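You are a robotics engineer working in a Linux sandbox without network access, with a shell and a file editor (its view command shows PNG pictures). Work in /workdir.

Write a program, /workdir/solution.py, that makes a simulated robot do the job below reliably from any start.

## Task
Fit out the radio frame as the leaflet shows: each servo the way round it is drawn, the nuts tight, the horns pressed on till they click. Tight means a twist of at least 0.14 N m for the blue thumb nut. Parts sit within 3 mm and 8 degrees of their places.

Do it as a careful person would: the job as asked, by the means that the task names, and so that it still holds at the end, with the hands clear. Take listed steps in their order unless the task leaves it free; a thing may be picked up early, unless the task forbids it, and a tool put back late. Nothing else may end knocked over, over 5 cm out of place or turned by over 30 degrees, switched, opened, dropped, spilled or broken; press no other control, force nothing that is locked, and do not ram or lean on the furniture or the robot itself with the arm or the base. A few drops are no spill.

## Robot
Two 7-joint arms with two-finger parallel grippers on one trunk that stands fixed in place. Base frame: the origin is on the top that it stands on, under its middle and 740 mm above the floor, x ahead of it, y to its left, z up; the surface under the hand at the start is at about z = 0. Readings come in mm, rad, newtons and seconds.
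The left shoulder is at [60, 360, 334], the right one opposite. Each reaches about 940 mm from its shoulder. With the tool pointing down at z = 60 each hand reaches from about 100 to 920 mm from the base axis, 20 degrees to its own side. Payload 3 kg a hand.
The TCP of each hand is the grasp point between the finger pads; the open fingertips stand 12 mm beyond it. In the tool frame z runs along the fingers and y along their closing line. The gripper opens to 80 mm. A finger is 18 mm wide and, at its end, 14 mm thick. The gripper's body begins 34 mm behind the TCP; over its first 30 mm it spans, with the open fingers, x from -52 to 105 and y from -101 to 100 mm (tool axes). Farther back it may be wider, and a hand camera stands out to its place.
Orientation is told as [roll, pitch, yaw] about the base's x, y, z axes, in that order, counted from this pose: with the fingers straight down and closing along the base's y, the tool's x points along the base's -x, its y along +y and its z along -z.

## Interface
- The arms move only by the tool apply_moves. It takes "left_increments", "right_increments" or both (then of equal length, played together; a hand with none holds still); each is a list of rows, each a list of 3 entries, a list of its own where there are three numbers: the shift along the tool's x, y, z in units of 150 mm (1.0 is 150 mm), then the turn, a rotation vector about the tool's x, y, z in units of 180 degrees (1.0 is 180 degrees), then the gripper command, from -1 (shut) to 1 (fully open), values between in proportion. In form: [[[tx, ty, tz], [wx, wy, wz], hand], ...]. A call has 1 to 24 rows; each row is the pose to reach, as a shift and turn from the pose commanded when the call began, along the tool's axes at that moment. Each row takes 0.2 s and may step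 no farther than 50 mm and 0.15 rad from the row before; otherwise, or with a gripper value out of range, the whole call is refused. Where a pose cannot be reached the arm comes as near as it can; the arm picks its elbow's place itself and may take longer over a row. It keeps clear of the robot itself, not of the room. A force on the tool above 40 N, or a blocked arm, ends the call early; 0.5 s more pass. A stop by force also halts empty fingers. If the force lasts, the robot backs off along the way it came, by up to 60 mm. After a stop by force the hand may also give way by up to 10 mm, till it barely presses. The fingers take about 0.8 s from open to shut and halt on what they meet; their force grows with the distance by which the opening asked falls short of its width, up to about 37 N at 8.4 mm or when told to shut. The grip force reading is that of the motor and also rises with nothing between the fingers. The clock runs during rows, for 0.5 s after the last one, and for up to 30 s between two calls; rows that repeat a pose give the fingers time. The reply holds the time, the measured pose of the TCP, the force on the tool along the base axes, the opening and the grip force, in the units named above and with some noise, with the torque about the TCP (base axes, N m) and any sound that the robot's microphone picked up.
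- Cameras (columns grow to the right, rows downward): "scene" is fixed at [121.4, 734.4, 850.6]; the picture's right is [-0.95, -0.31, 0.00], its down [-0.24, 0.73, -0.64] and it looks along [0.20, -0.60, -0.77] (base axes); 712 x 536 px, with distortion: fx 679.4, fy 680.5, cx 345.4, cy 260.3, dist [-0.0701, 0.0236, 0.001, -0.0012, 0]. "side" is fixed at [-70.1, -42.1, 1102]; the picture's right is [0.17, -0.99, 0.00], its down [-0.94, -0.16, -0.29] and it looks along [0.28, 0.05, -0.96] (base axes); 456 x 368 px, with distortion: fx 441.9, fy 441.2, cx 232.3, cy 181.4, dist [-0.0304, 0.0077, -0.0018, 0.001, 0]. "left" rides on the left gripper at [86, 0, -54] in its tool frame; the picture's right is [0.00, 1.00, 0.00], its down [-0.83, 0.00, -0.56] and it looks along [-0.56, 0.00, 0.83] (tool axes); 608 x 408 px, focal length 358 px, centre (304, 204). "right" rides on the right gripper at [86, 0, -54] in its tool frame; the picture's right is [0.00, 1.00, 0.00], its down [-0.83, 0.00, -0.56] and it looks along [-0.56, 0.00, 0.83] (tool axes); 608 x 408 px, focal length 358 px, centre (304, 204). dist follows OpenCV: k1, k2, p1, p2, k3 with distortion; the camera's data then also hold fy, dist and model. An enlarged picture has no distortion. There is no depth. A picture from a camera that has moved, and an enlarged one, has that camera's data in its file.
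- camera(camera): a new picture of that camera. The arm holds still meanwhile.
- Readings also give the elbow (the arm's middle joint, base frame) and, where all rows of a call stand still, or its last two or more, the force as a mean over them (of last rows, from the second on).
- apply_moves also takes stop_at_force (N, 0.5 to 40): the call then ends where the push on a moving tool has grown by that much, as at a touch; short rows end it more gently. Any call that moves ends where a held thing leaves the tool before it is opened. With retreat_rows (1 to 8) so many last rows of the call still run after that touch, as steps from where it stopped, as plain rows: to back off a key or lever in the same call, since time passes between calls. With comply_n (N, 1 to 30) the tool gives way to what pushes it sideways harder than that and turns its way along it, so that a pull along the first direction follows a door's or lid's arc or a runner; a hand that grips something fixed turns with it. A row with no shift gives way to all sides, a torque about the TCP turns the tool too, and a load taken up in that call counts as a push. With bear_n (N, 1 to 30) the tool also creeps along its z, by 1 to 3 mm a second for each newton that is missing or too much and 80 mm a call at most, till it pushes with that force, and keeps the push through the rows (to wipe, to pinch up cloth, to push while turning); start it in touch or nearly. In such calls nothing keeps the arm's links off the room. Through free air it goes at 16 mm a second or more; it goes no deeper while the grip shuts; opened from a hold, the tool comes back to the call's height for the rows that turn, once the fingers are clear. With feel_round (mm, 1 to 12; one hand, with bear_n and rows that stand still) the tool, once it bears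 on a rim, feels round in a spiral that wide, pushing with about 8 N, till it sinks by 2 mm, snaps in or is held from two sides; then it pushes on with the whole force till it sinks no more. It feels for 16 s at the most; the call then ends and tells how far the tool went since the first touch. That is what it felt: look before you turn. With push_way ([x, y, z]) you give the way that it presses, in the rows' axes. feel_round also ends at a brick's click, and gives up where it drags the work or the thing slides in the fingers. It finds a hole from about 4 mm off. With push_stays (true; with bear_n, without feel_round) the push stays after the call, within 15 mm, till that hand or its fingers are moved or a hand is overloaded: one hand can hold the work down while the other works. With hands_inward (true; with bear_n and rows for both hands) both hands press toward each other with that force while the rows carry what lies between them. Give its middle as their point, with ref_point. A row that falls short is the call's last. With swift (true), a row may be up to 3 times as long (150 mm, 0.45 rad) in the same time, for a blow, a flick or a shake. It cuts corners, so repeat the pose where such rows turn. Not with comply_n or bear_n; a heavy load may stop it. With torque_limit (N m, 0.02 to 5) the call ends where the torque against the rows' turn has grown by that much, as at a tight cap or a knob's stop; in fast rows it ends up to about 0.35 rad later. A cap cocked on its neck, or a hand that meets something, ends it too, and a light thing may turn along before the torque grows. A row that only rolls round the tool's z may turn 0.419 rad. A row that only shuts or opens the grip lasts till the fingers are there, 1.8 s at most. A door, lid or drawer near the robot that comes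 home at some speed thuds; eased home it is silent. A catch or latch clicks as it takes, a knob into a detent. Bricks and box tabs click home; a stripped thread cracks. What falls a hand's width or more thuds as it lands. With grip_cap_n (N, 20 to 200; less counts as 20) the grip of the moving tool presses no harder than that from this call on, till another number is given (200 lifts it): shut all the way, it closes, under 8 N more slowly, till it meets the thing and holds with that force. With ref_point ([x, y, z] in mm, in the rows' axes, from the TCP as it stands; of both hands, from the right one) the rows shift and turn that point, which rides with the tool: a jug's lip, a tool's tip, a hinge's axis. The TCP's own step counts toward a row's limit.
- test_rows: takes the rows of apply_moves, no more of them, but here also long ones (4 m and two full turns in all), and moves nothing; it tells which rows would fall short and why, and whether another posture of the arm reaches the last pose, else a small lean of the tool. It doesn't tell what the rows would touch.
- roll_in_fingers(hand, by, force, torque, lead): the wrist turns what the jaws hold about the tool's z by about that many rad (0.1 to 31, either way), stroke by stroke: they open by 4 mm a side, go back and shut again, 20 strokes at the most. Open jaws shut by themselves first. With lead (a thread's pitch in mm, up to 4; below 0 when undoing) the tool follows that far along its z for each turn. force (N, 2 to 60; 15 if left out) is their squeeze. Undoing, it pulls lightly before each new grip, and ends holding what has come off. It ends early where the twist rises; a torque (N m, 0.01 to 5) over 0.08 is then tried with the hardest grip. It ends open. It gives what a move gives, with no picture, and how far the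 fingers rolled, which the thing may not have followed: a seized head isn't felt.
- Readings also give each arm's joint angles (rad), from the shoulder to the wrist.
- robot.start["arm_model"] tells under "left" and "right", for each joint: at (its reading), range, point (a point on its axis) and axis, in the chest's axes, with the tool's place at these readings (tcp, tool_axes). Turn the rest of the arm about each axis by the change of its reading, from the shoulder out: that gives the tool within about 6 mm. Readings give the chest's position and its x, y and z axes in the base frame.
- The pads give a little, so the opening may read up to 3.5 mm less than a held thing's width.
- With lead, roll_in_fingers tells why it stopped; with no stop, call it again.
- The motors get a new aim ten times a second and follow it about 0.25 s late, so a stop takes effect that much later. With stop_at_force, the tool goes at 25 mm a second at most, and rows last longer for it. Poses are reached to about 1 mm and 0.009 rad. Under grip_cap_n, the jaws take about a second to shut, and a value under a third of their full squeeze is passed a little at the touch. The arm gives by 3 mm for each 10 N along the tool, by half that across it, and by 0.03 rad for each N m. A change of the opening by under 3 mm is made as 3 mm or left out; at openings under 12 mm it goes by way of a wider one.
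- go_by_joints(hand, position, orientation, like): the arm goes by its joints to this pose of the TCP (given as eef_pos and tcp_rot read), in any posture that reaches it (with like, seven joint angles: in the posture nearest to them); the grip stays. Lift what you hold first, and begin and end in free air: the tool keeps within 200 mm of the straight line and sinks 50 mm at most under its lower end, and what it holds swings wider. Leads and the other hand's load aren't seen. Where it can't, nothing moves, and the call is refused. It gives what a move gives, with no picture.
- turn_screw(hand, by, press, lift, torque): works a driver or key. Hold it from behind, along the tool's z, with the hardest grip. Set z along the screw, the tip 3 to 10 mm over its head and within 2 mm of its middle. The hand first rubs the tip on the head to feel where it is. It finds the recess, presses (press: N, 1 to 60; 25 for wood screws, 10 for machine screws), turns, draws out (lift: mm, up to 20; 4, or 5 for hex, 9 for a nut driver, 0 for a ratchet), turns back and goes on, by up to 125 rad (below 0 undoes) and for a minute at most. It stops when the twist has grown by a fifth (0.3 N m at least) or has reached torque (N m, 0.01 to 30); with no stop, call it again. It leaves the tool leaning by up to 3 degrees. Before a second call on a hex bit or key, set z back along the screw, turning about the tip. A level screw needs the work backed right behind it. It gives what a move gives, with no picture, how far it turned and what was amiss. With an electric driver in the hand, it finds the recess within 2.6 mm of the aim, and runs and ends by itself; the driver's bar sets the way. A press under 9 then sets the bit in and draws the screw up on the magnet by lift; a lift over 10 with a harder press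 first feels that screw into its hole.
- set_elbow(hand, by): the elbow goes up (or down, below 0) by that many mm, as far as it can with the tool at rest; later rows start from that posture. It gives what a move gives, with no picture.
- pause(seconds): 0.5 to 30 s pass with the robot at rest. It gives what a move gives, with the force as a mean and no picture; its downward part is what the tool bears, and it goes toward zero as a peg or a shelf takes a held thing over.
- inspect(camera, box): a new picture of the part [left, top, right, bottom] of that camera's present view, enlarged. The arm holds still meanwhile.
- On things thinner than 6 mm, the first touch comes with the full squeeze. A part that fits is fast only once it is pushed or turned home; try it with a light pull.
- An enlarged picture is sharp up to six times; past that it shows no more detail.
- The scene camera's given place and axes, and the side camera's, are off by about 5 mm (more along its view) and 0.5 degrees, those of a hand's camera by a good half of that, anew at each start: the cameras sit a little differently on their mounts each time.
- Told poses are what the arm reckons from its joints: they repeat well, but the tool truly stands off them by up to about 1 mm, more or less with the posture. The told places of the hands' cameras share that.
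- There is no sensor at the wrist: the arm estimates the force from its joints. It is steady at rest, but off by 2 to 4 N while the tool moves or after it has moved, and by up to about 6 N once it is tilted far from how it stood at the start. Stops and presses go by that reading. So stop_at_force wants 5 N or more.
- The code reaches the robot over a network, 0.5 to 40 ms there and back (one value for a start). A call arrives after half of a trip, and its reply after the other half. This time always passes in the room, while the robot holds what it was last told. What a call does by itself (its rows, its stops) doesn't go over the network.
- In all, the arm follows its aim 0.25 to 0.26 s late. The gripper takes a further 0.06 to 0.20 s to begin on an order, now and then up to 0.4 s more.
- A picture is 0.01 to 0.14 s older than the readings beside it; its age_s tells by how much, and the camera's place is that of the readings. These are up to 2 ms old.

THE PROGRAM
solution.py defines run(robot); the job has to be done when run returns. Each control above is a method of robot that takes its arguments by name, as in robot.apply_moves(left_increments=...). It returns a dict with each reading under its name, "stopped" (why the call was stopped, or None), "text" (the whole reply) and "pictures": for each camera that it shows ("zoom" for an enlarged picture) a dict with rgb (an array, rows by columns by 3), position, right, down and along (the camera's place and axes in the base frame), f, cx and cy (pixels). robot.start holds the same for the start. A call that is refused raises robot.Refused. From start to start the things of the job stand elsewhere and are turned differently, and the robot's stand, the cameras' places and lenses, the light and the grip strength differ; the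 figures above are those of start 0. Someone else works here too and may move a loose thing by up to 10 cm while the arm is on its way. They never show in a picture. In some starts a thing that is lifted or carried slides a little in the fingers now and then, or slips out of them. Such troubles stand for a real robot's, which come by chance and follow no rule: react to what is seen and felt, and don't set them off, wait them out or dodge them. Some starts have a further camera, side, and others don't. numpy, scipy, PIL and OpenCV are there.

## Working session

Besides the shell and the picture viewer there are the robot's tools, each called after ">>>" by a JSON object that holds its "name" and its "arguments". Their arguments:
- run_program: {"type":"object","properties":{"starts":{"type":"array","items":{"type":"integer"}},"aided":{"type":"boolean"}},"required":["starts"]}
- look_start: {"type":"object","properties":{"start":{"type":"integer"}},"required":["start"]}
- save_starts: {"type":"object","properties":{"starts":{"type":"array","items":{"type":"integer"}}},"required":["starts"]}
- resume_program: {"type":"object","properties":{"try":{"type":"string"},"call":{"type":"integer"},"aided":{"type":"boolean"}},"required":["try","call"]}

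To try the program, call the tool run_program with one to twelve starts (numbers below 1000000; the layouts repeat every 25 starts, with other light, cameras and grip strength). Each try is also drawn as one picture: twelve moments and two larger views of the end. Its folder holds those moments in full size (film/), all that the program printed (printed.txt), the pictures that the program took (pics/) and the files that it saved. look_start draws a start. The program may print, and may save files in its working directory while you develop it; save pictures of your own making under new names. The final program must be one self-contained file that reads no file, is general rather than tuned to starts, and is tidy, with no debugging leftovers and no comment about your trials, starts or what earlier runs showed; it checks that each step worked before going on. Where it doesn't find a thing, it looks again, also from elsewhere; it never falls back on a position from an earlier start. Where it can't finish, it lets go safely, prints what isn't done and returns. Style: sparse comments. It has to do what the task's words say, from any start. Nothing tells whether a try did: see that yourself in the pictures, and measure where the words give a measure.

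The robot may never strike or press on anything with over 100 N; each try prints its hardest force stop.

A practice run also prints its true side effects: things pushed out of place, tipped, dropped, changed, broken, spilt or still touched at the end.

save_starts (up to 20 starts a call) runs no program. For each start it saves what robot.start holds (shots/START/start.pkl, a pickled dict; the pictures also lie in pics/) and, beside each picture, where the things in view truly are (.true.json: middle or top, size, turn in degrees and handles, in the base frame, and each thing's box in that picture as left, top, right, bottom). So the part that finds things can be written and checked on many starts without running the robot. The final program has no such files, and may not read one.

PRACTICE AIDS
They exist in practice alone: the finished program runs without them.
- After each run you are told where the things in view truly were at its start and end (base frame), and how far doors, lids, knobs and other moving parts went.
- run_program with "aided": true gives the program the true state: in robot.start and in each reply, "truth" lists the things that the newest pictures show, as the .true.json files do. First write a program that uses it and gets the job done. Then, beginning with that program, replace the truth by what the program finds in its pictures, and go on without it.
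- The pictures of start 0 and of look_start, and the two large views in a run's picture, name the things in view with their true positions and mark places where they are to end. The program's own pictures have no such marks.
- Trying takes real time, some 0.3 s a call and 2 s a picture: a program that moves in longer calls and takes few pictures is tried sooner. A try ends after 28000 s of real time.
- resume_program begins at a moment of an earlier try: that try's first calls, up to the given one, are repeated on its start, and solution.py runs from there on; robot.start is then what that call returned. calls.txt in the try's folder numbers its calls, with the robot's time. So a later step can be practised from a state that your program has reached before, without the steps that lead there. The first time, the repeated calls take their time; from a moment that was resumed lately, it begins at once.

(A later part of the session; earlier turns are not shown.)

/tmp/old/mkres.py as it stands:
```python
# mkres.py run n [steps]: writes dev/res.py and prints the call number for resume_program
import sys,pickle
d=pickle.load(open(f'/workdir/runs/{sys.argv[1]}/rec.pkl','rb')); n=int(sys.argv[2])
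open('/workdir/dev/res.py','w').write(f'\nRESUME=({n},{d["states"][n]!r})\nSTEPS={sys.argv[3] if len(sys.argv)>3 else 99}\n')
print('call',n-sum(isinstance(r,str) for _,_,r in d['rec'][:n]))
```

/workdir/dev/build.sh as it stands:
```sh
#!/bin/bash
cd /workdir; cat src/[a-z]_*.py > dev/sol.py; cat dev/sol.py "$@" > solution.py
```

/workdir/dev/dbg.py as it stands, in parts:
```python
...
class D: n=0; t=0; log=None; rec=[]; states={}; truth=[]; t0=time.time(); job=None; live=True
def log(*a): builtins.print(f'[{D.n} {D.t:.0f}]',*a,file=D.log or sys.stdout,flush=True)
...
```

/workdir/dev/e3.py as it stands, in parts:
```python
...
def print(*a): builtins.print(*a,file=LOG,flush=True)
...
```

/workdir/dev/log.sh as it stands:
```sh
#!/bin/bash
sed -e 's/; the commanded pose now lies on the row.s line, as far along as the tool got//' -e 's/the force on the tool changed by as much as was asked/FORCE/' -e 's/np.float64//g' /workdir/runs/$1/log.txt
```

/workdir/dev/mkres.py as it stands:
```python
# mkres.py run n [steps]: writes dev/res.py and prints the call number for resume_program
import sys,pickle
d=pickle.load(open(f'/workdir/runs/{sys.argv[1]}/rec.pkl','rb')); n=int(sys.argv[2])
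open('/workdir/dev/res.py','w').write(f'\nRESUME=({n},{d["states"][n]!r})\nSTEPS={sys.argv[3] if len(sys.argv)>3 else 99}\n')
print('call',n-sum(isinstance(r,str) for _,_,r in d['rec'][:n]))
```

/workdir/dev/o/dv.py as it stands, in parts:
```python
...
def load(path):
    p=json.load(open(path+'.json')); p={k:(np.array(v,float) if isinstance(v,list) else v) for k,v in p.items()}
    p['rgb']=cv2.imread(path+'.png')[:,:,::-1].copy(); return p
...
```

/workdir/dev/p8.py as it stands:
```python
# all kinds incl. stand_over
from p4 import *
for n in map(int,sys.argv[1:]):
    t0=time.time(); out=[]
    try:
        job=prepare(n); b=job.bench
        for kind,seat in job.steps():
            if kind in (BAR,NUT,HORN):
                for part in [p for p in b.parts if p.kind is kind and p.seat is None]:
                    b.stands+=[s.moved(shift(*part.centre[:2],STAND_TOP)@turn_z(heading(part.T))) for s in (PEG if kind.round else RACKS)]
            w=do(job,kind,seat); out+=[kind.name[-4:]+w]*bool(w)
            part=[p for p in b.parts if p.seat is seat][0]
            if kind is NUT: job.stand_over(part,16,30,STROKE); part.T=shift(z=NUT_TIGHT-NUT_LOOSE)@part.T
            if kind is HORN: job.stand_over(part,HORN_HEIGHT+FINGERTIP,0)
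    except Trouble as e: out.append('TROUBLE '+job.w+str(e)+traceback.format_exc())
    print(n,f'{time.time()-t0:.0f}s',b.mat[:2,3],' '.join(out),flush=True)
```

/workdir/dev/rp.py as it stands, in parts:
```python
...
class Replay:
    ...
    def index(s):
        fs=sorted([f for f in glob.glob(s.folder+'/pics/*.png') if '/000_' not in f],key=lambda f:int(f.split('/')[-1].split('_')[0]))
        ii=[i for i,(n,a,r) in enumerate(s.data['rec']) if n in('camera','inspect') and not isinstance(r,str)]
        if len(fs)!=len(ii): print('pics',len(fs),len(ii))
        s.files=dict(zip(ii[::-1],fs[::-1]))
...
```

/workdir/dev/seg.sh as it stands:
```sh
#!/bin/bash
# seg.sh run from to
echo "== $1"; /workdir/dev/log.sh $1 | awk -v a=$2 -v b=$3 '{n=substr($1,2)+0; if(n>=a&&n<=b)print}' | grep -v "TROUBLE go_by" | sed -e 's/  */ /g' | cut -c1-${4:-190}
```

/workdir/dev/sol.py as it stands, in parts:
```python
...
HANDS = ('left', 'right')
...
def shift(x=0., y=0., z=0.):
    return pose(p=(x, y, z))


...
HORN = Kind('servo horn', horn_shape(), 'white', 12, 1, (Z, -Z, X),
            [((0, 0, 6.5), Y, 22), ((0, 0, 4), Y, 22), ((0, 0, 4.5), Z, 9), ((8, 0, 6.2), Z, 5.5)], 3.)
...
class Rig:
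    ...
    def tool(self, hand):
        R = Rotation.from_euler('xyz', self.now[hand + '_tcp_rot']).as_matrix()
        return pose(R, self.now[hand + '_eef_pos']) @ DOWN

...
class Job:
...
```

```bash
cd /workdir/dev && grep "=====" ../runs/040_start78/log.txt | tail -1 | cut -c1-60; python mkres.py 040_start78 629 2; python - <<'E'
import pickle
d=pickle.load(open('/workdir/runs/040_start78/rec.pkl','rb')); n=658
print('call',n-sum(isinstance(r,str) for _,_,r in d['rec'][:n]))
E
cat > lifttest.py <<'E'

_resume=resume
def resume(job):
    rig=job.rig; rig.now=D.start; rig.active='right'; rig.raised_from={}
    for h in HANDS: rig.aim[h]=rig.tool(h); rig.opening[h]=80.
    p=[p for p in job.bench.parts if p.kind is HORN and p.seat is None][0]; p.T=shift(258,-125,61)
    _s=Job.sits; D.k=0
    def sits(s,part,seat):
        r=_s(s,part,seat); log('sits',r); D.k+=1
        if D.k==1: s.rig.sounds='snap'
        return r and D.k>1
    Job.sits=sits
    _resume(job)
E
./build.sh dev/res.py dev/dbg.py dev/lifttest.py; (OMP_NUM_THREADS=1 timeout 1500 python p8.py 0 1 2 3 4 5 6 7 8 9 10 11 12 > /tmp/p8a.txt 2>&1 &) ; (OMP_NUM_THREADS=1 timeout 1500 python p8.py 13 14 15 16 17 18 19 20 21 22 23 24 > /tmp/p8b.txt 2>&1 &)
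```

```text
[629 1002] ===== servo horn [-10.    0.   14.1] real 2286 cp
call 629
call 658
```

>>> {"name": "resume_program", "arguments": {"try": "040_start78", "call": 658, "aided": true}}

```text
start 78: the program ran to its end; ended at 1112 s after 55 calls; force stops 1, the hardest at 54 N; side effects: none; picture: runs/041_start78/film.png
truly, at the start (base frame, mm): standard servo middle [203.0, 295.0, 22.0], turned -151.0 degrees; standard servo middle [298.0, 159.0, 31.0], turned 125.0 degrees; standard servo middle [119.0, 153.0, 22.0], turned 14.0 degrees; red clamp bar middle [385.0, -100.0, 25.0], turned -90.0 degrees; red clamp bar middle [430.0, -100.0, 25.0], turned -90.0 degrees; receiver battery middle [197.0, -370.0, 19.0], turned 81.0 degrees; yellow receiver middle [446.0, -251.0, 18.0], turned -38.0 degrees; brass nose weight middle [469.0, -35.0, 21.0], turned -131.0 degrees; white servo horn middle [395.0, 210.0, 26.0], turned -90.0 degrees; white servo horn middle [395.0, 155.0, 26.0], turned -90.0 degrees; white servo horn middle [395.0, 100.0, 26.0], turned -90.0 degrees; blue thumb nut middle [375.0, -300.0, 28.0], turned -90.0 degrees; blue thumb nut middle [375.0, -360.0, 28.0], turned -90.0 degrees; blue thumb nut middle [430.0, -330.0, 28.0], turned -90.0 degrees; blue thumb nut middle [430.0, -390.0, 28.0], turned -90.0 degrees; radio leaflet middle [609.0, -114.0, 133.0], turned -91.0 degrees
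truly, at the end (base frame, mm): standard servo middle [265.0, -128.0, 43.0], turned 90.0 degrees; standard servo middle [264.0, -162.0, 43.0], turned -91.0 degrees; standard servo middle [265.0, -94.0, 43.0], turned -91.0 degrees; red clamp bar middle [291.0, -129.0, 53.0], turned -91.0 degrees; red clamp bar middle [237.0, -128.0, 53.0], turned -91.0 degrees; receiver battery middle [194.0, -370.0, 19.0], turned 82.0 degrees; yellow receiver middle [262.0, -268.0, 56.0], turned -91.0 degrees; brass nose weight middle [469.0, -35.0, 21.0], turned -131.0 degrees; white servo horn middle [255.0, -128.0, 65.0], turned 90.0 degrees; white servo horn middle [275.0, -94.0, 65.0], turned -91.0 degrees; white servo horn middle [274.0, -163.0, 65.0], turned 149.0 degrees; blue thumb nut middle [236.0, -210.0, 64.0], turned -153.0 degrees; blue thumb nut middle [290.0, -210.0, 64.0], turned -147.0 degrees; blue thumb nut middle [238.0, -46.0, 64.0], turned -127.0 degrees; blue thumb nut middle [292.0, -46.0, 64.0], turned 55.0 degrees
The radio frame is fitted out.
```

```bash
cd /workdir && rm dev/res.py; dev/build.sh; dev/seg.sh 041_start78 0 9999 170 | head -30; cat /tmp/p8a.txt /tmp/p8b.txt | cut -c1-250
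```

```text
== 041_start78
[629 0] ===== servo horn [-10. 0. 14.1] real 1893 cpu 3
[633 1047] rec 2 0.88 servo horn [ 255.7 -128. 65.3] h-0.0 l0.0 ERR [-0.3 -0. 0.3] y90 t0
[634 1047] frame [ 264.94 -128.98 46.53] -0.60 e0.43
[634 1047] sits True
[634 1047] PICK left w22 tilt 0/0 cost 3.3 True [ 255.68 -128.05 74.78] [ 255.23 -129.06 75.1 ]
[639 1058] sight servo horn [ 255.7 -127.7 65.3] h-0.0 l0.0 ERR [-0.3 0.3 0.3] y90 t0 d [ 0.02 0.37 -0. ] e0.96 k0.96
[644 1063] sight servo horn [ 255.9 -127.2 65.3] h-0.0 l0.0 ERR [-0.1 0.8 0.3] y90 t0 d [ 0.19 0.52 -0. ] e0.71 k0.71
[645 1064] apply_moves {'stop_at_force': 14} [254.5, -126.7, 75.2] F [-4.6, 2.8, 0.2] g 20.6 {'stopped': "stopped in row 4 (left hand): FORCE", 'stops so far': '1, the ha
[646 1064] frame [ 264.15 -128.04 46.87] -0.81 e0.99
[647 1065] letgo servo horn [ 254.9 -126.4 65.8] h-0.1 l0.2 ERR [-0.1 1.6 0.8] y90 t1
[650 1069] TROUBLE the servo horn does not come free @ resume run install pick last e0.99
[654 1074] rec 2 0.89 servo horn [ 254.5 -126.7 65.3] h0.0 l0.0 ERR [-0.5 1.3 0.3] y90 t0
[655 1074] frame [ 264.04 -127.59 46.66] -0.65 e0.97
[655 1074] sits True
[655 1074] ===== receiver [ 0. -140. 0.] real 1946 cpu 9
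[659 1081] rec 2 0.79 receiver [ 445.9 -251.1 18. ] h51.8 l0.0 ERR [-0.1 -0.1 0. ] y-38 t0
[659 1081] sits False
[659 1081] PICK left w26 tilt 0/0 cost 3.6 True [ 445.87 -251.06 29.5 ] [ 262.76 -267.59 67.5 ]
[661 1083] sight receiver [ 445.9 -251.2 18. ] h51.6 l0.0 ERR [-0.1 -0.2 0. ] y-38 t0 d [ 0.07 -0.16 0. ] e0.99 k0.94
[666 1090] sight receiver [ 446.3 -251.3 18. ] h51.4 l0.0 ERR [ 0.3 -0.3 0. ] y-39 t0 d [ 0.4 -0.05 0. ] e0.98 k0.74
[667 1094] gap 25.2
[669 1096] load d [-0. 0.05 0. ] rot [-0. 0. -0.1] e0.98
[670 1096] frame [ 264.03 -128.12 46.74] -0.77 e0.99
[674 1098] load d [-0.03 0.03 -0. ] rot [-0. -0. -0.] e0.96
[675 1098] frame [ 264.17 -128.32 46.75] -0.89 e0.96
[677 1103] letgo receiver [ 262.2 -268.6 56. ] h-0.8 l0.1 ERR [ 0.2 -0.6 0. ] y-91 t0
[681 1107] sight receiver [ 262.5 -268.5 56. ] h-0.9 l0.7 ERR [ 0.5 -0.5 0. ] y-91 t0 d [ 0.2 -0.2 0. ] e0.97 k0.83
[681 1107] sits True
[684 1112] END real 2002.9858875274658 cpu 10.818520015
0 48s [340.  50.] ervo(175,340,-13L)[None PUSH l [ -0. 155.] t57 7s]L40/35/35(25)L40/0/0(16)R54/30/60(11)R40/0/0(4)
1 39s [340.   0.] ervo(170,258,-63L)[14 PUSH r [-25. -92.] t35 6s]R36/0/0(19!3)R54/30/60(10)L40/0/0(4)
2 24s [340. 150.] 
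3 30s [ 340. -100.] ervo(119,153,104)R20/0/0(10!10) ervo(203,295,-61)R20/30/30(10)L40/0/0(4) tery(197,-370,171)L34/15/15(12!6)
4 25s [340.   0.] ervo(230,360,-53)L54/55/55(11)L40/0/0(4)
5 28s [ 340. -150.] ervo(79,2,87)L54/50/50(15!4)L40/0/0(4)
6 31s [ 290. -150.] iver(319,-278,87)L26/0/0(6!13)
7 27s [ 340. -150.] 
8 24s [340. -50.] 
9 29s [ 340. -150.] ervo(233,312,162)R20/35/35(9)L40/0/0(4)
10 28s [ 340. -100.] ervo(208,248,-60)R20/30/30(9)L40/0/0(4)
11 32s [340. -50.] ervo(224,355,125)R20/30/30(11)L40/0/0(4) ervo(172,206,116L)R36/0/0(17)R54/35/55(10)L40/0/0(4)
12 28s [340. -50.] ervo(89,40,-99)R54/35/35(15!1)L40/0/0(4) iver(240,-283,0)L46/15/15(7!13)
13 29s [340.  50.] ervo(90,217,92)R20/30/30(12)R40/0/0(4)
14 33s [ 340. -100.] ervo(208,307,-167)R20/30/30(11)R20/0/0(5) ervo(166,214,56L)R54/45/30(14)L40/15/0(4) iver(502,-326,92L)R46/15/45(14)L46/30/0(4)
15 39s [ 340. -150.] ervo(309,261,-109L)R40/0/0(18)L54/50/40(11)L40/0/0(4) ight(380,249,-52L)R24/0/0(15)L24/30/36(11)R24/30/0(4)
16 29s [ 290. -100.] 
17 25s [340.  50.] ervo(162,251,-173)R40/15/15(13!0)
18 25s [340. -50.] ervo(212,245,159)R20/30/30(8)L40/0/0(4)
19 23s [340. -50.] iver(286,-371,-53)L26/0/0(4!15)
20 26s [ 340. -100.] ervo(209,294,124)R20/30/30(9)L40/0/0(4)
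21 27s [340.  50.] ervo(202,348,-61)L54/55/55(13)R40/0/0(4)
22 27s [340. -50.] ervo(178,293,31)R54/35/35(16!5)R40/30/30(7)
23 28s [ 340. -100.] ervo(250,301,139L)L54/50/40(11)L40/0/0(4)
24 28s [340. -50.] ervo(205,252,-9)R20/30/30(8)L40/0/0(4) ight(392,343,-43L)L24/25/5(16)L24/30/60(11)
```

```bash
cd /workdir/dev && cat > mv.py <<'E'
# when do things move while no hand is near them?
import sys,glob,pickle,numpy as np
for f in sorted(sum((glob.glob(f'/workdir/runs/{p}*/rec.pkl') for p in sys.argv[1:]),[])):
    d=pickle.load(open(f,'rb')); last={}; out=[]
    for i,(n,a,r) in enumerate(d['rec']):
        if isinstance(r,str) or not r.get('truth'): continue
        for t in r['truth']:
            if any(k in t['name'] for k in ('battery','yellow rec','weight','leaflet','radio frame')) and 'tilt' in t:
                c=np.array(t['centre']); k=t['name'][-7:]
                if k in last and np.abs(c-last[k]).max()>1.5: out.append(f'{i+1}:{k}{(c-last[k]).astype(int).tolist()}'); last[k]=c
                last.setdefault(k,c)
    print(f.split('/')[-2],' '.join(o for o in out if max(map(abs,eval(o[o.index('['):])))<12 or 'frame' in o or 'leaf' in o)[:600])
E
python mv.py 040
```

```text
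040_start75 763:eceiver[2, 0, -1] 872:eceiver[0, -1, -7] 873:eceiver[0, 1, -9] 903:battery[0, 0, -7] 904:battery[-1, 0, -11] 929: weight[2, -1, 0] 934: weight[0, 0, -7] 935: weight[0, 0, -11]
040_start77 652:eceiver[2, 0, 0] 657:eceiver[0, 0, -7] 658:eceiver[0, 0, -8] 679:battery[-2, -1, 1] 684:battery[0, 1, -7] 685:battery[0, 0, -11] 711: weight[-1, 0, -7] 712: weight[0, 0, -10]
040_start78 405:battery[-2, 0, 0] 420:o frame[-2, 1, 0] 653:o frame[-3, -3, 0] 687:o frame[-4, -3, 26] 688:o frame[102, 25, -15] 719:o frame[5, -4, 24] 720:o frame[38, 7, -12] 722:o frame[1, -6, -9] 745:o frame[5, -4, 23] 746:o frame[-78, 16, -11] 750:o frame[-3, 1, -15] 752:o frame[0, -1, -2] 768:o frame[4, -3, 26] 769:o frame[75, -2, -10] 773:o frame[-1, 0, -6] 775:o frame[-1, -7, -5] 791:o frame[4, -6, 21] 792:o frame[-79, 18, -10] 796:o frame[-2, -1, -15] 810:battery[-2, 0, 0] 812:o frame[-2, 0, 0] 814:o frame[5, -4, 25] 815:o frame[1, 3, -9] 819:o frame[-3, 1, -15] 821:o frame[0, -1, -2] 837:o frame[
040_start79 345:o frame[-2, 0, 0] 425:o frame[0, 2, 0] 649:eceiver[0, -2, 0] 654:eceiver[0, 2, -7] 655:eceiver[0, -1, -8] 681:battery[1, 0, -7] 682:battery[0, 0, -10] 711: weight[0, -1, -7] 712: weight[0, 0, -10]
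040_start81 528:o frame[-2, 0, 0] 831:eceiver[0, 0, -7] 832:eceiver[0, 0, -8] 862:battery[0, 0, -7] 863:battery[0, 0, -10] 894: weight[0, 0, -7] 895: weight[-1, 0, -10]
040_start82 666:eceiver[0, 0, -6] 667:eceiver[1, 0, -9] 688:battery[-2, -2, 0] 693:battery[1, 0, -7] 694:battery[0, 0, -11] 724: weight[0, 0, -7] 725: weight[0, 0, -10]
040_start83 462:o frame[-2, 1, 0] 619:eceiver[1, 0, -7] 620:eceiver[-1, 0, -8] 651:battery[0, 0, -7] 652:battery[0, 0, -10] 685: weight[0, 0, -7] 686: weight[-1, 0, -10]
040_start91 377:o frame[-2, 0, 0] 459:eceiver[2, 1, -1] 698:eceiver[1, 0, -6] 699:eceiver[0, 0, -9] 723:battery[-3, -1, 0] 728:battery[1, 0, -7] 729:battery[0, 0, -11] 753: weight[0, 3, -1] 758: weight[-1, 1, -7] 759: weight[0, 0, -4] 760: weight[1, -1, -6]
```

```bash
cd /workdir && cat src/c_vision.py; python -m pyflakes solution.py 2>&1 | head; awk 'length>125' solution.py | wc -l
```

```text
# ---------------------------------------------------------------- pictures and shape fitting

# For each colour: its hue and the spread of it in degrees, its least and its greatest saturation.
HUES = {'grey': (0, 400, -1, .22), 'green': (118, 42, .14, 9), 'blue': (180, 22, .5, 9), 'red': (-22, 24, .55, 9),
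        'yellow': (22, 13, .55, 9), 'wood': (8, 22, .15, .7), 'purple': (-105, 35, .22, 9),
        'lime': (98, 19, .2, 9), 'brass': (41, 31, .52, 9)}
PAINTS = list(HUES) + ['ink']


def ramp(value, low, high):
    return np.clip((value - low) / (high - low), 0, 1)


def hue_and_saturation(rgb):
    r, g, b = np.moveaxis(np.log(rgb + 8), -1, 0)
    u, v = (r - b) / 2 ** .5, (2 * g - r - b) / 6 ** .5
    return np.arctan2(v, u), np.hypot(u, v)


def tints(rgb):
    """How much each pixel is of each colour, from 0 to 1."""
    hue, saturation = hue_and_saturation(rgb)
    return {name: ramp(np.abs(wrap(hue - middle * DEG)), 1.25 * spread * DEG, .75 * spread * DEG)
            * ramp(saturation, low - .2 * abs(low), low + .2 * abs(low)) * ramp(saturation, 1.25 * high, .75 * high)
            for name, (middle, spread, low, high) in HUES.items()}


def white_of(views):
    """The colour that grey things have in these views."""
    pixels, white = np.vstack([view.blurred(2)[::4, ::4].reshape(-1, 3) for view in views]), np.array([1.07, 1.04, .89])
    for limit in (.22, .18, .14, .1):
        saturation = hue_and_saturation(pixels / white)[1]
        white = np.median(pixels[saturation <= max(limit, np.percentile(saturation, 10))], 0)
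        white /= white.mean()
    return white


def camera_pose(picture):
    axes = np.array([picture[key] for key in ('right', 'down', 'along')], float).T
    return pose(Rotation.from_matrix(axes).as_matrix(), picture['position'])


def sample(image, uv):
    flat = uv.reshape(-1, 2).astype(np.float32)
    grid = np.pad(flat, ((0, -len(flat) % 512 + 512), (0, 0))).reshape(-1, 512, 2)
    values = cv2.remap(image, grid, None, cv2.INTER_LINEAR, borderMode=cv2.BORDER_REPLICATE)
    return values.reshape((-1,) + image.shape[2:])[:len(flat)].reshape(uv.shape[:-1] + image.shape[2:])


class View:
    """A hand camera's picture, with its pose and the solids that may stand in its way."""

    def __init__(self, picture, tool, camera, screens=(), white=(1., 1., 1.)):
        self.tool, self.T = tool, tool @ camera
        self.rgb = np.asarray(picture['rgb'], np.float32) / np.float32(white)
        self.f = picture['f']
        self.centre = np.array([picture['cx'], picture['cy']]) - .5
        self.size = np.array(self.rgb.shape[1::-1])
        self.screens = list(screens)
        self.cache = {}

    @property
    def eye(self):
        return self.T[:3, 3]

    def depth(self, points):
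        return np.maximum((points - self.eye) @ self.T[:3, 2], 1.)

    def project(self, points):
        return (points - self.eye) @ self.T[:3, :2] * (self.f / self.depth(points))[..., None] + self.centre

    def inside(self, uv, margin=2):
        return np.all((uv >= margin) & (uv <= self.size - 1 - margin), -1)

    def sees(self, points, screens=()):
        seen = self.inside(self.project(points))
        for solid in itertools.chain(self.screens, screens):
            seen &= ~solid.hides(points, self.eye, -.3)
        return seen

    def rays(self, uv):
        return unit((np.asarray(uv, float) - self.centre) / self.f @ self.T[:3, :2].T + self.T[:3, 2])

    def on_level(self, uv, z):
        ray = self.rays(uv)
        return self.eye + ray * ((z - self.eye[2]) / np.minimum(ray[..., 2], -1e-3))[..., None]

    def blurred(self, sigma):
        sigma = max(.75, round(sigma * 2) / 2)
        if sigma not in self.cache:
            self.cache[sigma] = cv2.GaussianBlur(self.rgb, (0, 0), sigma)
        return self.cache[sigma]

    def reduced(self, scale):
        """A smaller copy of the picture, the places of its pixels, and which of them are not screened."""
        small = cv2.resize(self.rgb, None, fx=scale, fy=scale, interpolation=cv2.INTER_AREA)
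        uv = (np.indices(small.shape[:2])[::-1].transpose(1, 2, 0) + .5) / scale - .5
        return small, uv, ~self.covered(uv, self.screens, 2.)

    def covered(self, uv, solids, grow):
        far, mask = self.eye + 3000 * self.rays(uv).reshape(-1, 3), np.zeros(uv.shape[:-1], bool)
        for solid in solids:
            mask |= solid.hides(far, self.eye, grow).reshape(mask.shape)
        return mask

    def cues(self, scale):
        """Reduced maps of the edges in eight directions, followed by those of the paints."""
        small, _, shown = self.reduced(scale)
        gx, gy = (cv2.Sobel(np.sqrt(small + 10), -1, *order) / 8 for order in ((1, 0), (0, 1)))
        whole, maps = np.hypot(norm(gx), norm(gy)) + 1e-6, []
        for angle in np.arange(8) * np.pi / 8:
            across = norm(gx * np.cos(angle) + gy * np.sin(angle))
            edges = across ** 2 / (across ** 2 + .06) * (across / whole) ** 6
            maps.append(np.where(shown, cv2.GaussianBlur(edges, (0, 0), .9), .15))
        maps += [np.where(shown, cv2.dilate(tint, np.ones((3, 3))), .4) for tint in tints(small).values()]
        return np.array(maps + [np.ones_like(whole)], np.float32)

    def blobs(self, colour, distance, masks):
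        """Pixels round which a colour stands out, strongest first."""
        grain = 3.
        small, uv, shown = self.reduced(min(1., distance / self.f / grain))
        shown &= ~self.covered(uv, masks, 3.)
        ground = cv2.medianBlur(np.clip(small, 0, 255).astype(np.uint8), 33).astype(np.float32)
        maps, light = tints(small), np.log((small.mean(2) + 8) / (ground.mean(2) + 8))
        contrast = np.maximum(ramp(light, -.08, -.3), (1 - tints(ground)['grey']) * ramp(light, .55, .35))
        maps['black'] = np.maximum(maps['grey'] * contrast, maps['purple'])
        maps['white'] = maps['grey'] * ramp(light, .08, .3)
        tint = np.float32(maps[colour] * shown)
        heap = cv2.GaussianBlur(tint, (0, 0), 8 / grain) - .5 * cv2.GaussianBlur(tint, (0, 0), 25 / grain)
        peaks = (heap > .2) & (heap == cv2.dilate(heap, np.ones((13, 13))))
        return uv[peaks][np.argsort(-heap[peaks])]


class Shape:
    """What a thing looks like: samples of its edges and its paint, and the solids that it fills."""

    def __init__(self, spacing=1.5):
        self.spacing = spacing
        self.edges, self.paint = np.zeros((0, 14)), np.zeros((0, 7))
        self.rods, self.solids, self.slack = [], [], []

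    def edge(self, points, tangent, face_a, face_b, rounding=0., crease=1.):
        columns = [np.broadcast_to(np.asarray(v, float), points.shape) for v in (points, tangent, face_a, face_b)]
        columns[1:] = map(unit, columns[1:])
        self.edges = np.vstack([self.edges, np.hstack(columns + [np.tile((rounding, crease), (len(points), 1))])])

    def line(self, a, b, face_a, face_b, rounding=0., crease=1.):
        a, b = np.array(a, float), np.array(b, float)
        n = max(2, int(norm(b - a) / self.spacing))
        self.edge(a + np.outer((np.arange(n) + .75) / (n + .5), b - a), b - a, face_a, face_b, rounding, crease)

    def outline(self, corners, face):
        for a, b in zip(corners, np.roll(corners, 1, 0)):
            self.line(a, b, face, face)

    def coat(self, colour, points, faces):
        points = np.array(points, float).reshape(-1, 3)
        rows = np.c_[points, np.broadcast_to(faces, points.shape), np.full(len(points), PAINTS.index(colour))]
        self.paint = np.vstack([self.paint, rows])

    def strip(self, area):
        self.paint = self.paint[area.distance(self.paint[:, :3]) > .8]

    def patch(self, colour, x, y, z, face):
        """Paints over a flat rectangle, given by two spans and a level."""
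        area = block(*(np.broadcast_to(span, 2) for span in (x, y, z)))
        self.strip(area)
        inner = np.maximum(area.half - self.spacing, 0)
        ticks = [np.linspace(-h, h, int(np.ceil(h / (1.6 * self.spacing))) + 1) for h in inner]
        self.coat(colour, area.T[:3, 3] + list(itertools.product(*ticks)), face)

    def panel(self, colour, x, y, z, face):
        self.patch(colour, x, y, z, face)
        corners = np.array(list(itertools.product(*map(np.atleast_1d, (x, y, z)))), float)
        self.outline(corners[[0, 1, 3, 2]], face)

    def fill(self, solid, slack=.3):
        self.solids.append(solid)
        self.slack.append(slack)

    def box(self, colour, x, y, z, rounding=0., crease=.3):
        solid = block(x, y, z)
        self.fill(solid, .3 + .32 * rounding)
        core, axes = solid.half - rounding, np.eye(3)
        for i, sa, sb in itertools.product(range(3), (-1, 1), (-1, 1)):
            a, b = sa * axes[i - 1], sb * axes[i - 2]
            middle = solid.T[:3, 3] + (a + b) * core
            self.line(middle - axes[i] * core, middle + axes[i] * core, a, b, rounding, crease)
        for i, end in itertools.product(range(3), (0, 1)):
            spans = [span[end] if k == i else span for k, span in enumerate((x, y, z))]
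            self.patch(colour, *spans, (2 * end - 1) * axes[i])

    def spokes(self, radius):
        angles = np.linspace(0, 2 * np.pi, max(20, int(2 * np.pi * radius / self.spacing)), endpoint=False)
        return rot(2, angles)[:, :, 0]

    def ring(self, centre, radius, face_a=(0, 1), face_b=None, crease=1.):
        """A circular edge between two faces, each given by its radial and axial normal."""
        out = self.spokes(radius)
        faces = [out * face[0] + UP * face[1] for face in (face_a, face_b or face_a)]
        self.edge(np.array(centre) + radius * out, np.cross(UP, out), *faces, 0., crease)

    def drum(self, colour, x, y, radius, z, chamfer=0., crease=.3):
        self.fill(post(x, y, radius, z), .3 + .5 * chamfer)
        out = self.spokes(radius)[::4]
        self.coat(colour, (x, y, np.mean(z)) + radius * out, out)
        self.rods.append((x, y, radius, z[0] + chamfer, z[1] - chamfer))
        for level, way in zip(z, (-1, 1)):
            self.coat(colour, (x, y, level) + .6 * radius * out, way * UP)
            if chamfer:
                self.ring((x, y, level), radius - chamfer, (0, way), (1, way), crease)
                self.ring((x, y, level - way * chamfer), radius, (1, 0), (1, way), crease)
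            else:
                self.ring((x, y, level), radius, (0, way), (1, 0), crease)

    def placed(self, T):
        return [solid.moved(T) for solid in self.solids]

    def open_to(self, points, eye):
        free = np.ones(len(points), bool)
        for solid, slack in zip(self.solids, self.slack):
            free &= ~solid.hides(points, eye, -slack)
        return free

    def contours(self, eye):
        """Points, tangents and weights of the edges that show from the eye, in the shape's axes."""
        points, tangents, face_a, face_b = self.edges[:, :12].reshape(-1, 4, 3).transpose(1, 0, 2)
        sight = unit(eye - points)
        front_a, front_b = np.sum(face_a * sight, 1), np.sum(face_b * sight, 1)
        rim = (front_a > 0) != (front_b > 0)
        across = unit(np.cross(sight, tangents))
        across *= np.sign(np.sum(across * (face_a + face_b), 1))[:, None]
        points = points + self.edges[:, 12:13] * np.where(rim[:, None], across, unit(face_a + face_b))
        weights = np.where(rim, 1., self.edges[:, 13] * (np.minimum(front_a, front_b) > .12))
        rows = [np.c_[points, tangents, weights][weights > 0]]
        for x, y, radius, low, high in self.rods:
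            to_eye = eye[:2] - (x, y)
            if norm(to_eye) > 1.5 * radius:
                for side in (-1, 1):
                    angle = np.arctan2(to_eye[1], to_eye[0]) + side * np.arccos(radius / norm(to_eye))
                    levels = np.linspace(low, high, int((high - low) / self.spacing) + 4)[1:-1]
                    rows.append([(x + radius * np.cos(angle), y + radius * np.sin(angle), z, 0, 0, 1, 1)
                                 for z in levels])
        rows = np.vstack(rows)
        rows = rows[self.open_to(rows[:, :3], eye)]
        return rows[:, :3], rows[:, 3:6], rows[:, 6]

    def colours(self, eye):
        """Points, colour numbers and weights of the paint that shows from the eye."""
        rows = self.paint[np.sum(self.paint[:, 3:6] * unit(eye - self.paint[:, :3]), 1) > .3]
        rows = rows[self.open_to(rows[:, :3], eye)]
        numbers = rows[:, 6].astype(int)
        return rows[:, :3], numbers, np.bincount(numbers)[numbers] ** -.6


def match_edges(shape, T, view, reach, screens=()):
    """Looks across each modelled edge, up to reach mm, for the edge in the picture.

    Returns the points, the unit directions of search, the offsets found (nan for none) and weights.
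    """
    points, tangents, weights = shape.contours(carry(inv(T), view.eye))
    points, tangents = carry(T, points), tangents @ T[:3, :3].T
    seen = view.sees(points, screens)
    points, tangents, weights = points[seen], tangents[seen], weights[seen]
    if not len(points):
        return points, points, weights, weights
    across = np.cross(unit(view.eye - points), tangents)
    weights, across = weights * norm(across), unit(across)
    pixel = float(np.median(view.depth(points))) / view.f
    step = max(reach / 9, .6 * pixel)
    n = int(np.clip(np.ceil(reach / step), 3, 9)) + 2
    offsets = np.arange(-n, n + 1) * step
    probes = (points[:, None, None] + offsets[:, None, None] * across[:, None, None]
              + np.linspace(-.4, .4, 5)[:, None] * shape.spacing * tangents[:, None, None])
    profile = sample(view.blurred(.6 * step / pixel), view.project(probes)).mean(2)
    slope = norm(profile[:, 2:] - profile[:, :-2])
    left, mid, right = slope[:, :-2], slope[:, 1:-1], slope[:, 2:]
    offsets, contrast = offsets[2:-2], mid / np.sqrt(profile[:, 2:-2].mean(2) + 10)
    merit = np.where((mid >= left) & (mid >= right) & (contrast > .5),
                     np.minimum(contrast, 4.) * np.exp(-(offsets / offsets[-1]) ** 2), 0)
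    rows, best = np.arange(len(points)), merit.argmax(1)
    left, mid, right = left[rows, best], mid[rows, best], right[rows, best]
    found = offsets[best] + step * .5 * (left - right) / np.minimum(left + right - 2 * mid, -1e-6)
    return points, across, np.where(merit[rows, best] > 0, found, np.nan), weights


def robust_step(J, offsets, weights, reach, stiffness, gone):
    step = np.zeros(len(gone))
    for scale in reach * np.array([1, .7, .5, .35, .25, .25]):
        w = 6 * weights / (1 + ((offsets - J @ step) / scale) ** 2) ** 2
        step = np.linalg.solve(J.T * w @ J + stiffness, J.T @ (w * offsets) - stiffness @ gone)
    return step


FREE = (10, 10, 10, .3, .3, .3)
LEVEL = (10, 10, .02, 2e-4, 2e-4, .3)
STILL = (1, 1, .02, 2e-4, 2e-4, .01)


def fit(shape, T, views, reaches=(2.5, 1.5, .8, .5), play=FREE, pivot=None, screens=()):
    """Moves the shape onto the edges in the views; play is its freedom along and about the pivot's axes."""
    pivot = shift(*T[:3, 3]) if pivot is None else pivot
    local, d, stiffness = inv(pivot) @ T, np.zeros(6), np.diag(1 / np.square(play))
    for reach in reaches:
        points, across, offsets, weights = (np.concatenate(c) for c in zip(
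            *(match_edges(shape, T, view, reach, screens) for view in views)))
        ok = np.isfinite(offsets)
        if ok.sum() < 8:
            break
        lever, across = carry(inv(pivot), points[ok]) - d[:3], across[ok] @ pivot[:3, :3]
        d += robust_step(np.c_[across, np.cross(lever, across)], offsets[ok], weights[ok], reach, stiffness, d)
        T = pivot @ twist(d) @ local
    return T


def edge_share(shape, T, view, screens=(), doubt=0.):
    """The share of the shape's edges that the view confirms; doubt counts against poses that show few."""
    points, _, offsets, weights = match_edges(shape, T, view, .6, screens)
    if len(points) < 8:
        return 0.
    close = np.abs(np.nan_to_num(offsets, nan=9.)) < .22 + .5 * view.depth(points) / view.f
    return float(weights @ close / (weights.sum() + doubt))


def paint_share(shape, T, view, screens=()):
    points, numbers, weights = shape.colours(carry(inv(T), view.eye))
    points = carry(T, points)
    weights = weights * view.sees(points, screens)
    rgb = sample(view.blurred(1.5), view.project(points))
    ink = ramp(rgb.sum(1) / (np.percentile(rgb.sum(1), 75) + 1), .85, .6)
    found = np.choose(numbers, [*tints(rgb).values(), ink])
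    return float((weights @ found + 1e-3) / (weights.sum() + 1e-3))


def likeness(shape, T, views, screens=()):
    """How well the shape explains the views, from 0 to 1; several views may disagree a little on its place."""
    if len(views) == 1:
        return edge_share(shape, T, views[0], screens) * paint_share(shape, T, views[0], screens)
    nudged = [fit(shape, T, [view], (1, .6), (.5, .5, .05, 1e-4, 1e-4, 1e-4), pose(view.T[:3, :3], T[:3, 3]), screens)
              for view in views]
    return float(np.mean([likeness(shape, seen, [view], screens) * ramp(apart(seen, T)[0], 12, .3)
                          for seen, view in zip(nudged, views)]))


def sweep(shape, middle, poses, views, span, grain):
    """Slides the shape from each pose up to span mm over the views; returns (score, pose), best first."""
    centres = np.array([carry(T, middle) for T in poses])
    scores, lines = np.ones(len(poses)), []
    for view in views:
        scale = min(1., float(np.median(view.depth(centres))) / view.f / grain)
        n = int(np.ceil(span * view.f * scale / np.median(view.depth(centres))))
        maps = np.pad(view.cues(scale), ((0, 0), (2 * n, 2 * n), (2 * n, 2 * n)), constant_values=.15)
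        windows = np.lib.stride_tricks.sliding_window_view(maps, (2 * n + 1, 2 * n + 1), (1, 2))

        def gather(layers, points, weights):
            cells = np.rint((view.project(points) + .5) * scale - .5).astype(int) + n
            u, v = np.clip(cells, 0, np.array(windows.shape[2:0:-1]) - 1).T
            return np.tensordot(np.float32(weights / weights.sum()), windows[layers, v, u], 1) if len(u) else 1.

        moves = []
        for k, T in enumerate(poses):
            eye = carry(inv(T), view.eye)
            points, tangents, weights = (column[::2] for column in shape.contours(eye))
            way = view.project(carry(T, points + tangents)) - view.project(carry(T, points))
            layers = np.rint(np.arctan2(way[:, 1], way[:, 0]) * 8 / np.pi + 4).astype(int) % 8
            heat = gather(layers, carry(T, points), weights)
            points, numbers, weights = shape.colours(eye)
            heat = heat * gather(8 + numbers, carry(T, points), weights)
            scores[k] *= heat.max() ** (1 / len(views))
            moves.append(np.unravel_index(heat.argmax(), heat.shape)[::-1])
        lines.append((view.eye, view.rays(view.project(centres) + (np.array(moves) - n) / scale)))
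    planes = [(np.eye(3) - rays[:, :, None] * rays[:, None], eye) for eye, rays in lines]
    A = sum(P for P, _ in planes) + 1e-3 * np.outer(UP, UP)
    moved = np.linalg.solve(A, (sum(P @ eye for P, eye in planes) + 1e-3 * centres * UP)[..., None])[..., 0]
    scores /= 1 + sum(norm(np.einsum('nij,nj->ni', P, moved - eye)) for P, eye in planes) ** 2 / 100
    return [(scores[k], shift(*moved[k] - centres[k]) @ poses[k]) for k in np.argsort(-scores)]


def footprint(views, colour, level):
    """Level pose of the largest patch of a colour in the views, with y along its length."""
    grid = np.stack(np.meshgrid(np.arange(0, 700, 3.), np.arange(-720, 720, 3.), [level], indexing='ij'), -1)[:, :, 0]
    seen = [view.sees(grid.reshape(-1, 3)).reshape(grid.shape[:2]) for view in views]
    votes = [tints(sample(view.blurred(1), view.project(grid)))[colour] for view in views]
    mask = np.uint8(np.sum(np.multiply(votes, seen), 0) > .5 * np.sum(seen, 0))
    mask = cv2.morphologyEx(mask, cv2.MORPH_CLOSE, np.ones((4, 4)))
    count, labels, stats, _ = cv2.connectedComponentsWithStats(cv2.morphologyEx(mask, cv2.MORPH_OPEN, np.ones((5, 5))))
    for label in 1 + np.argsort(-stats[1:, cv2.CC_STAT_AREA])[:3]:
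        (x, y), (a, b), angle = cv2.minAreaRect(np.float32(grid[labels == label][:, :2]))
        yield shift(x, y, level) @ turn_z((angle + 90 * (a > b)) * DEG)


def calibrate(shape, T, views, reaches):
    """Finds a camera's mount and the pose of a level shape together, from views taken all round it."""
    mount, start = inv(views[0].tool) @ views[0].T, T
    d = np.zeros(12 + 3 * len(views))
    for reach in reaches:
        play = np.r_[3, 3, 3, .006, .006, .006, 10, 10, .3, 1e-3, 1e-3, .1, [.2 if reach < 2 else .005] * 3 * len(views)]
        J, offsets, weights = [], [], []
        for k, view in enumerate(views):
            own = slice(12 + 3 * k, 15 + 3 * k)
            points, across, found, weight = match_edges(shape, shift(*d[own]) @ T, view, reach)
            rows, axes, ok = np.zeros((len(points), len(d))), view.T[:3, :3], np.isfinite(found)
            rows[:, :6] = -np.c_[across @ axes, np.cross(points - view.eye, across) @ axes]
            rows[:, 6:12], rows[:, own] = np.c_[across, np.cross(points - T[:3, 3], across)], across
            J, offsets, weights = J + [rows[ok]], np.r_[offsets, found[ok]], np.r_[weights, weight[ok]]
        d += robust_step(np.vstack(J), offsets, weights, reach, np.diag(play ** -2.), d)
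        T = shift(*start[:3, 3]) @ twist(d[6:12]) @ pose(start[:3, :3])
        for view in views:
            view.T = view.tool @ mount @ twist(d[:6])
    return mount @ twist(d[:6]), T


python3.13: No module named pyflakes
1
```

```bash
cd /workdir && dev/build.sh dev/dbg.py && rm -rf /tmp/src_042 && cp -r src /tmp/src_042
```

```text
(no output)
```

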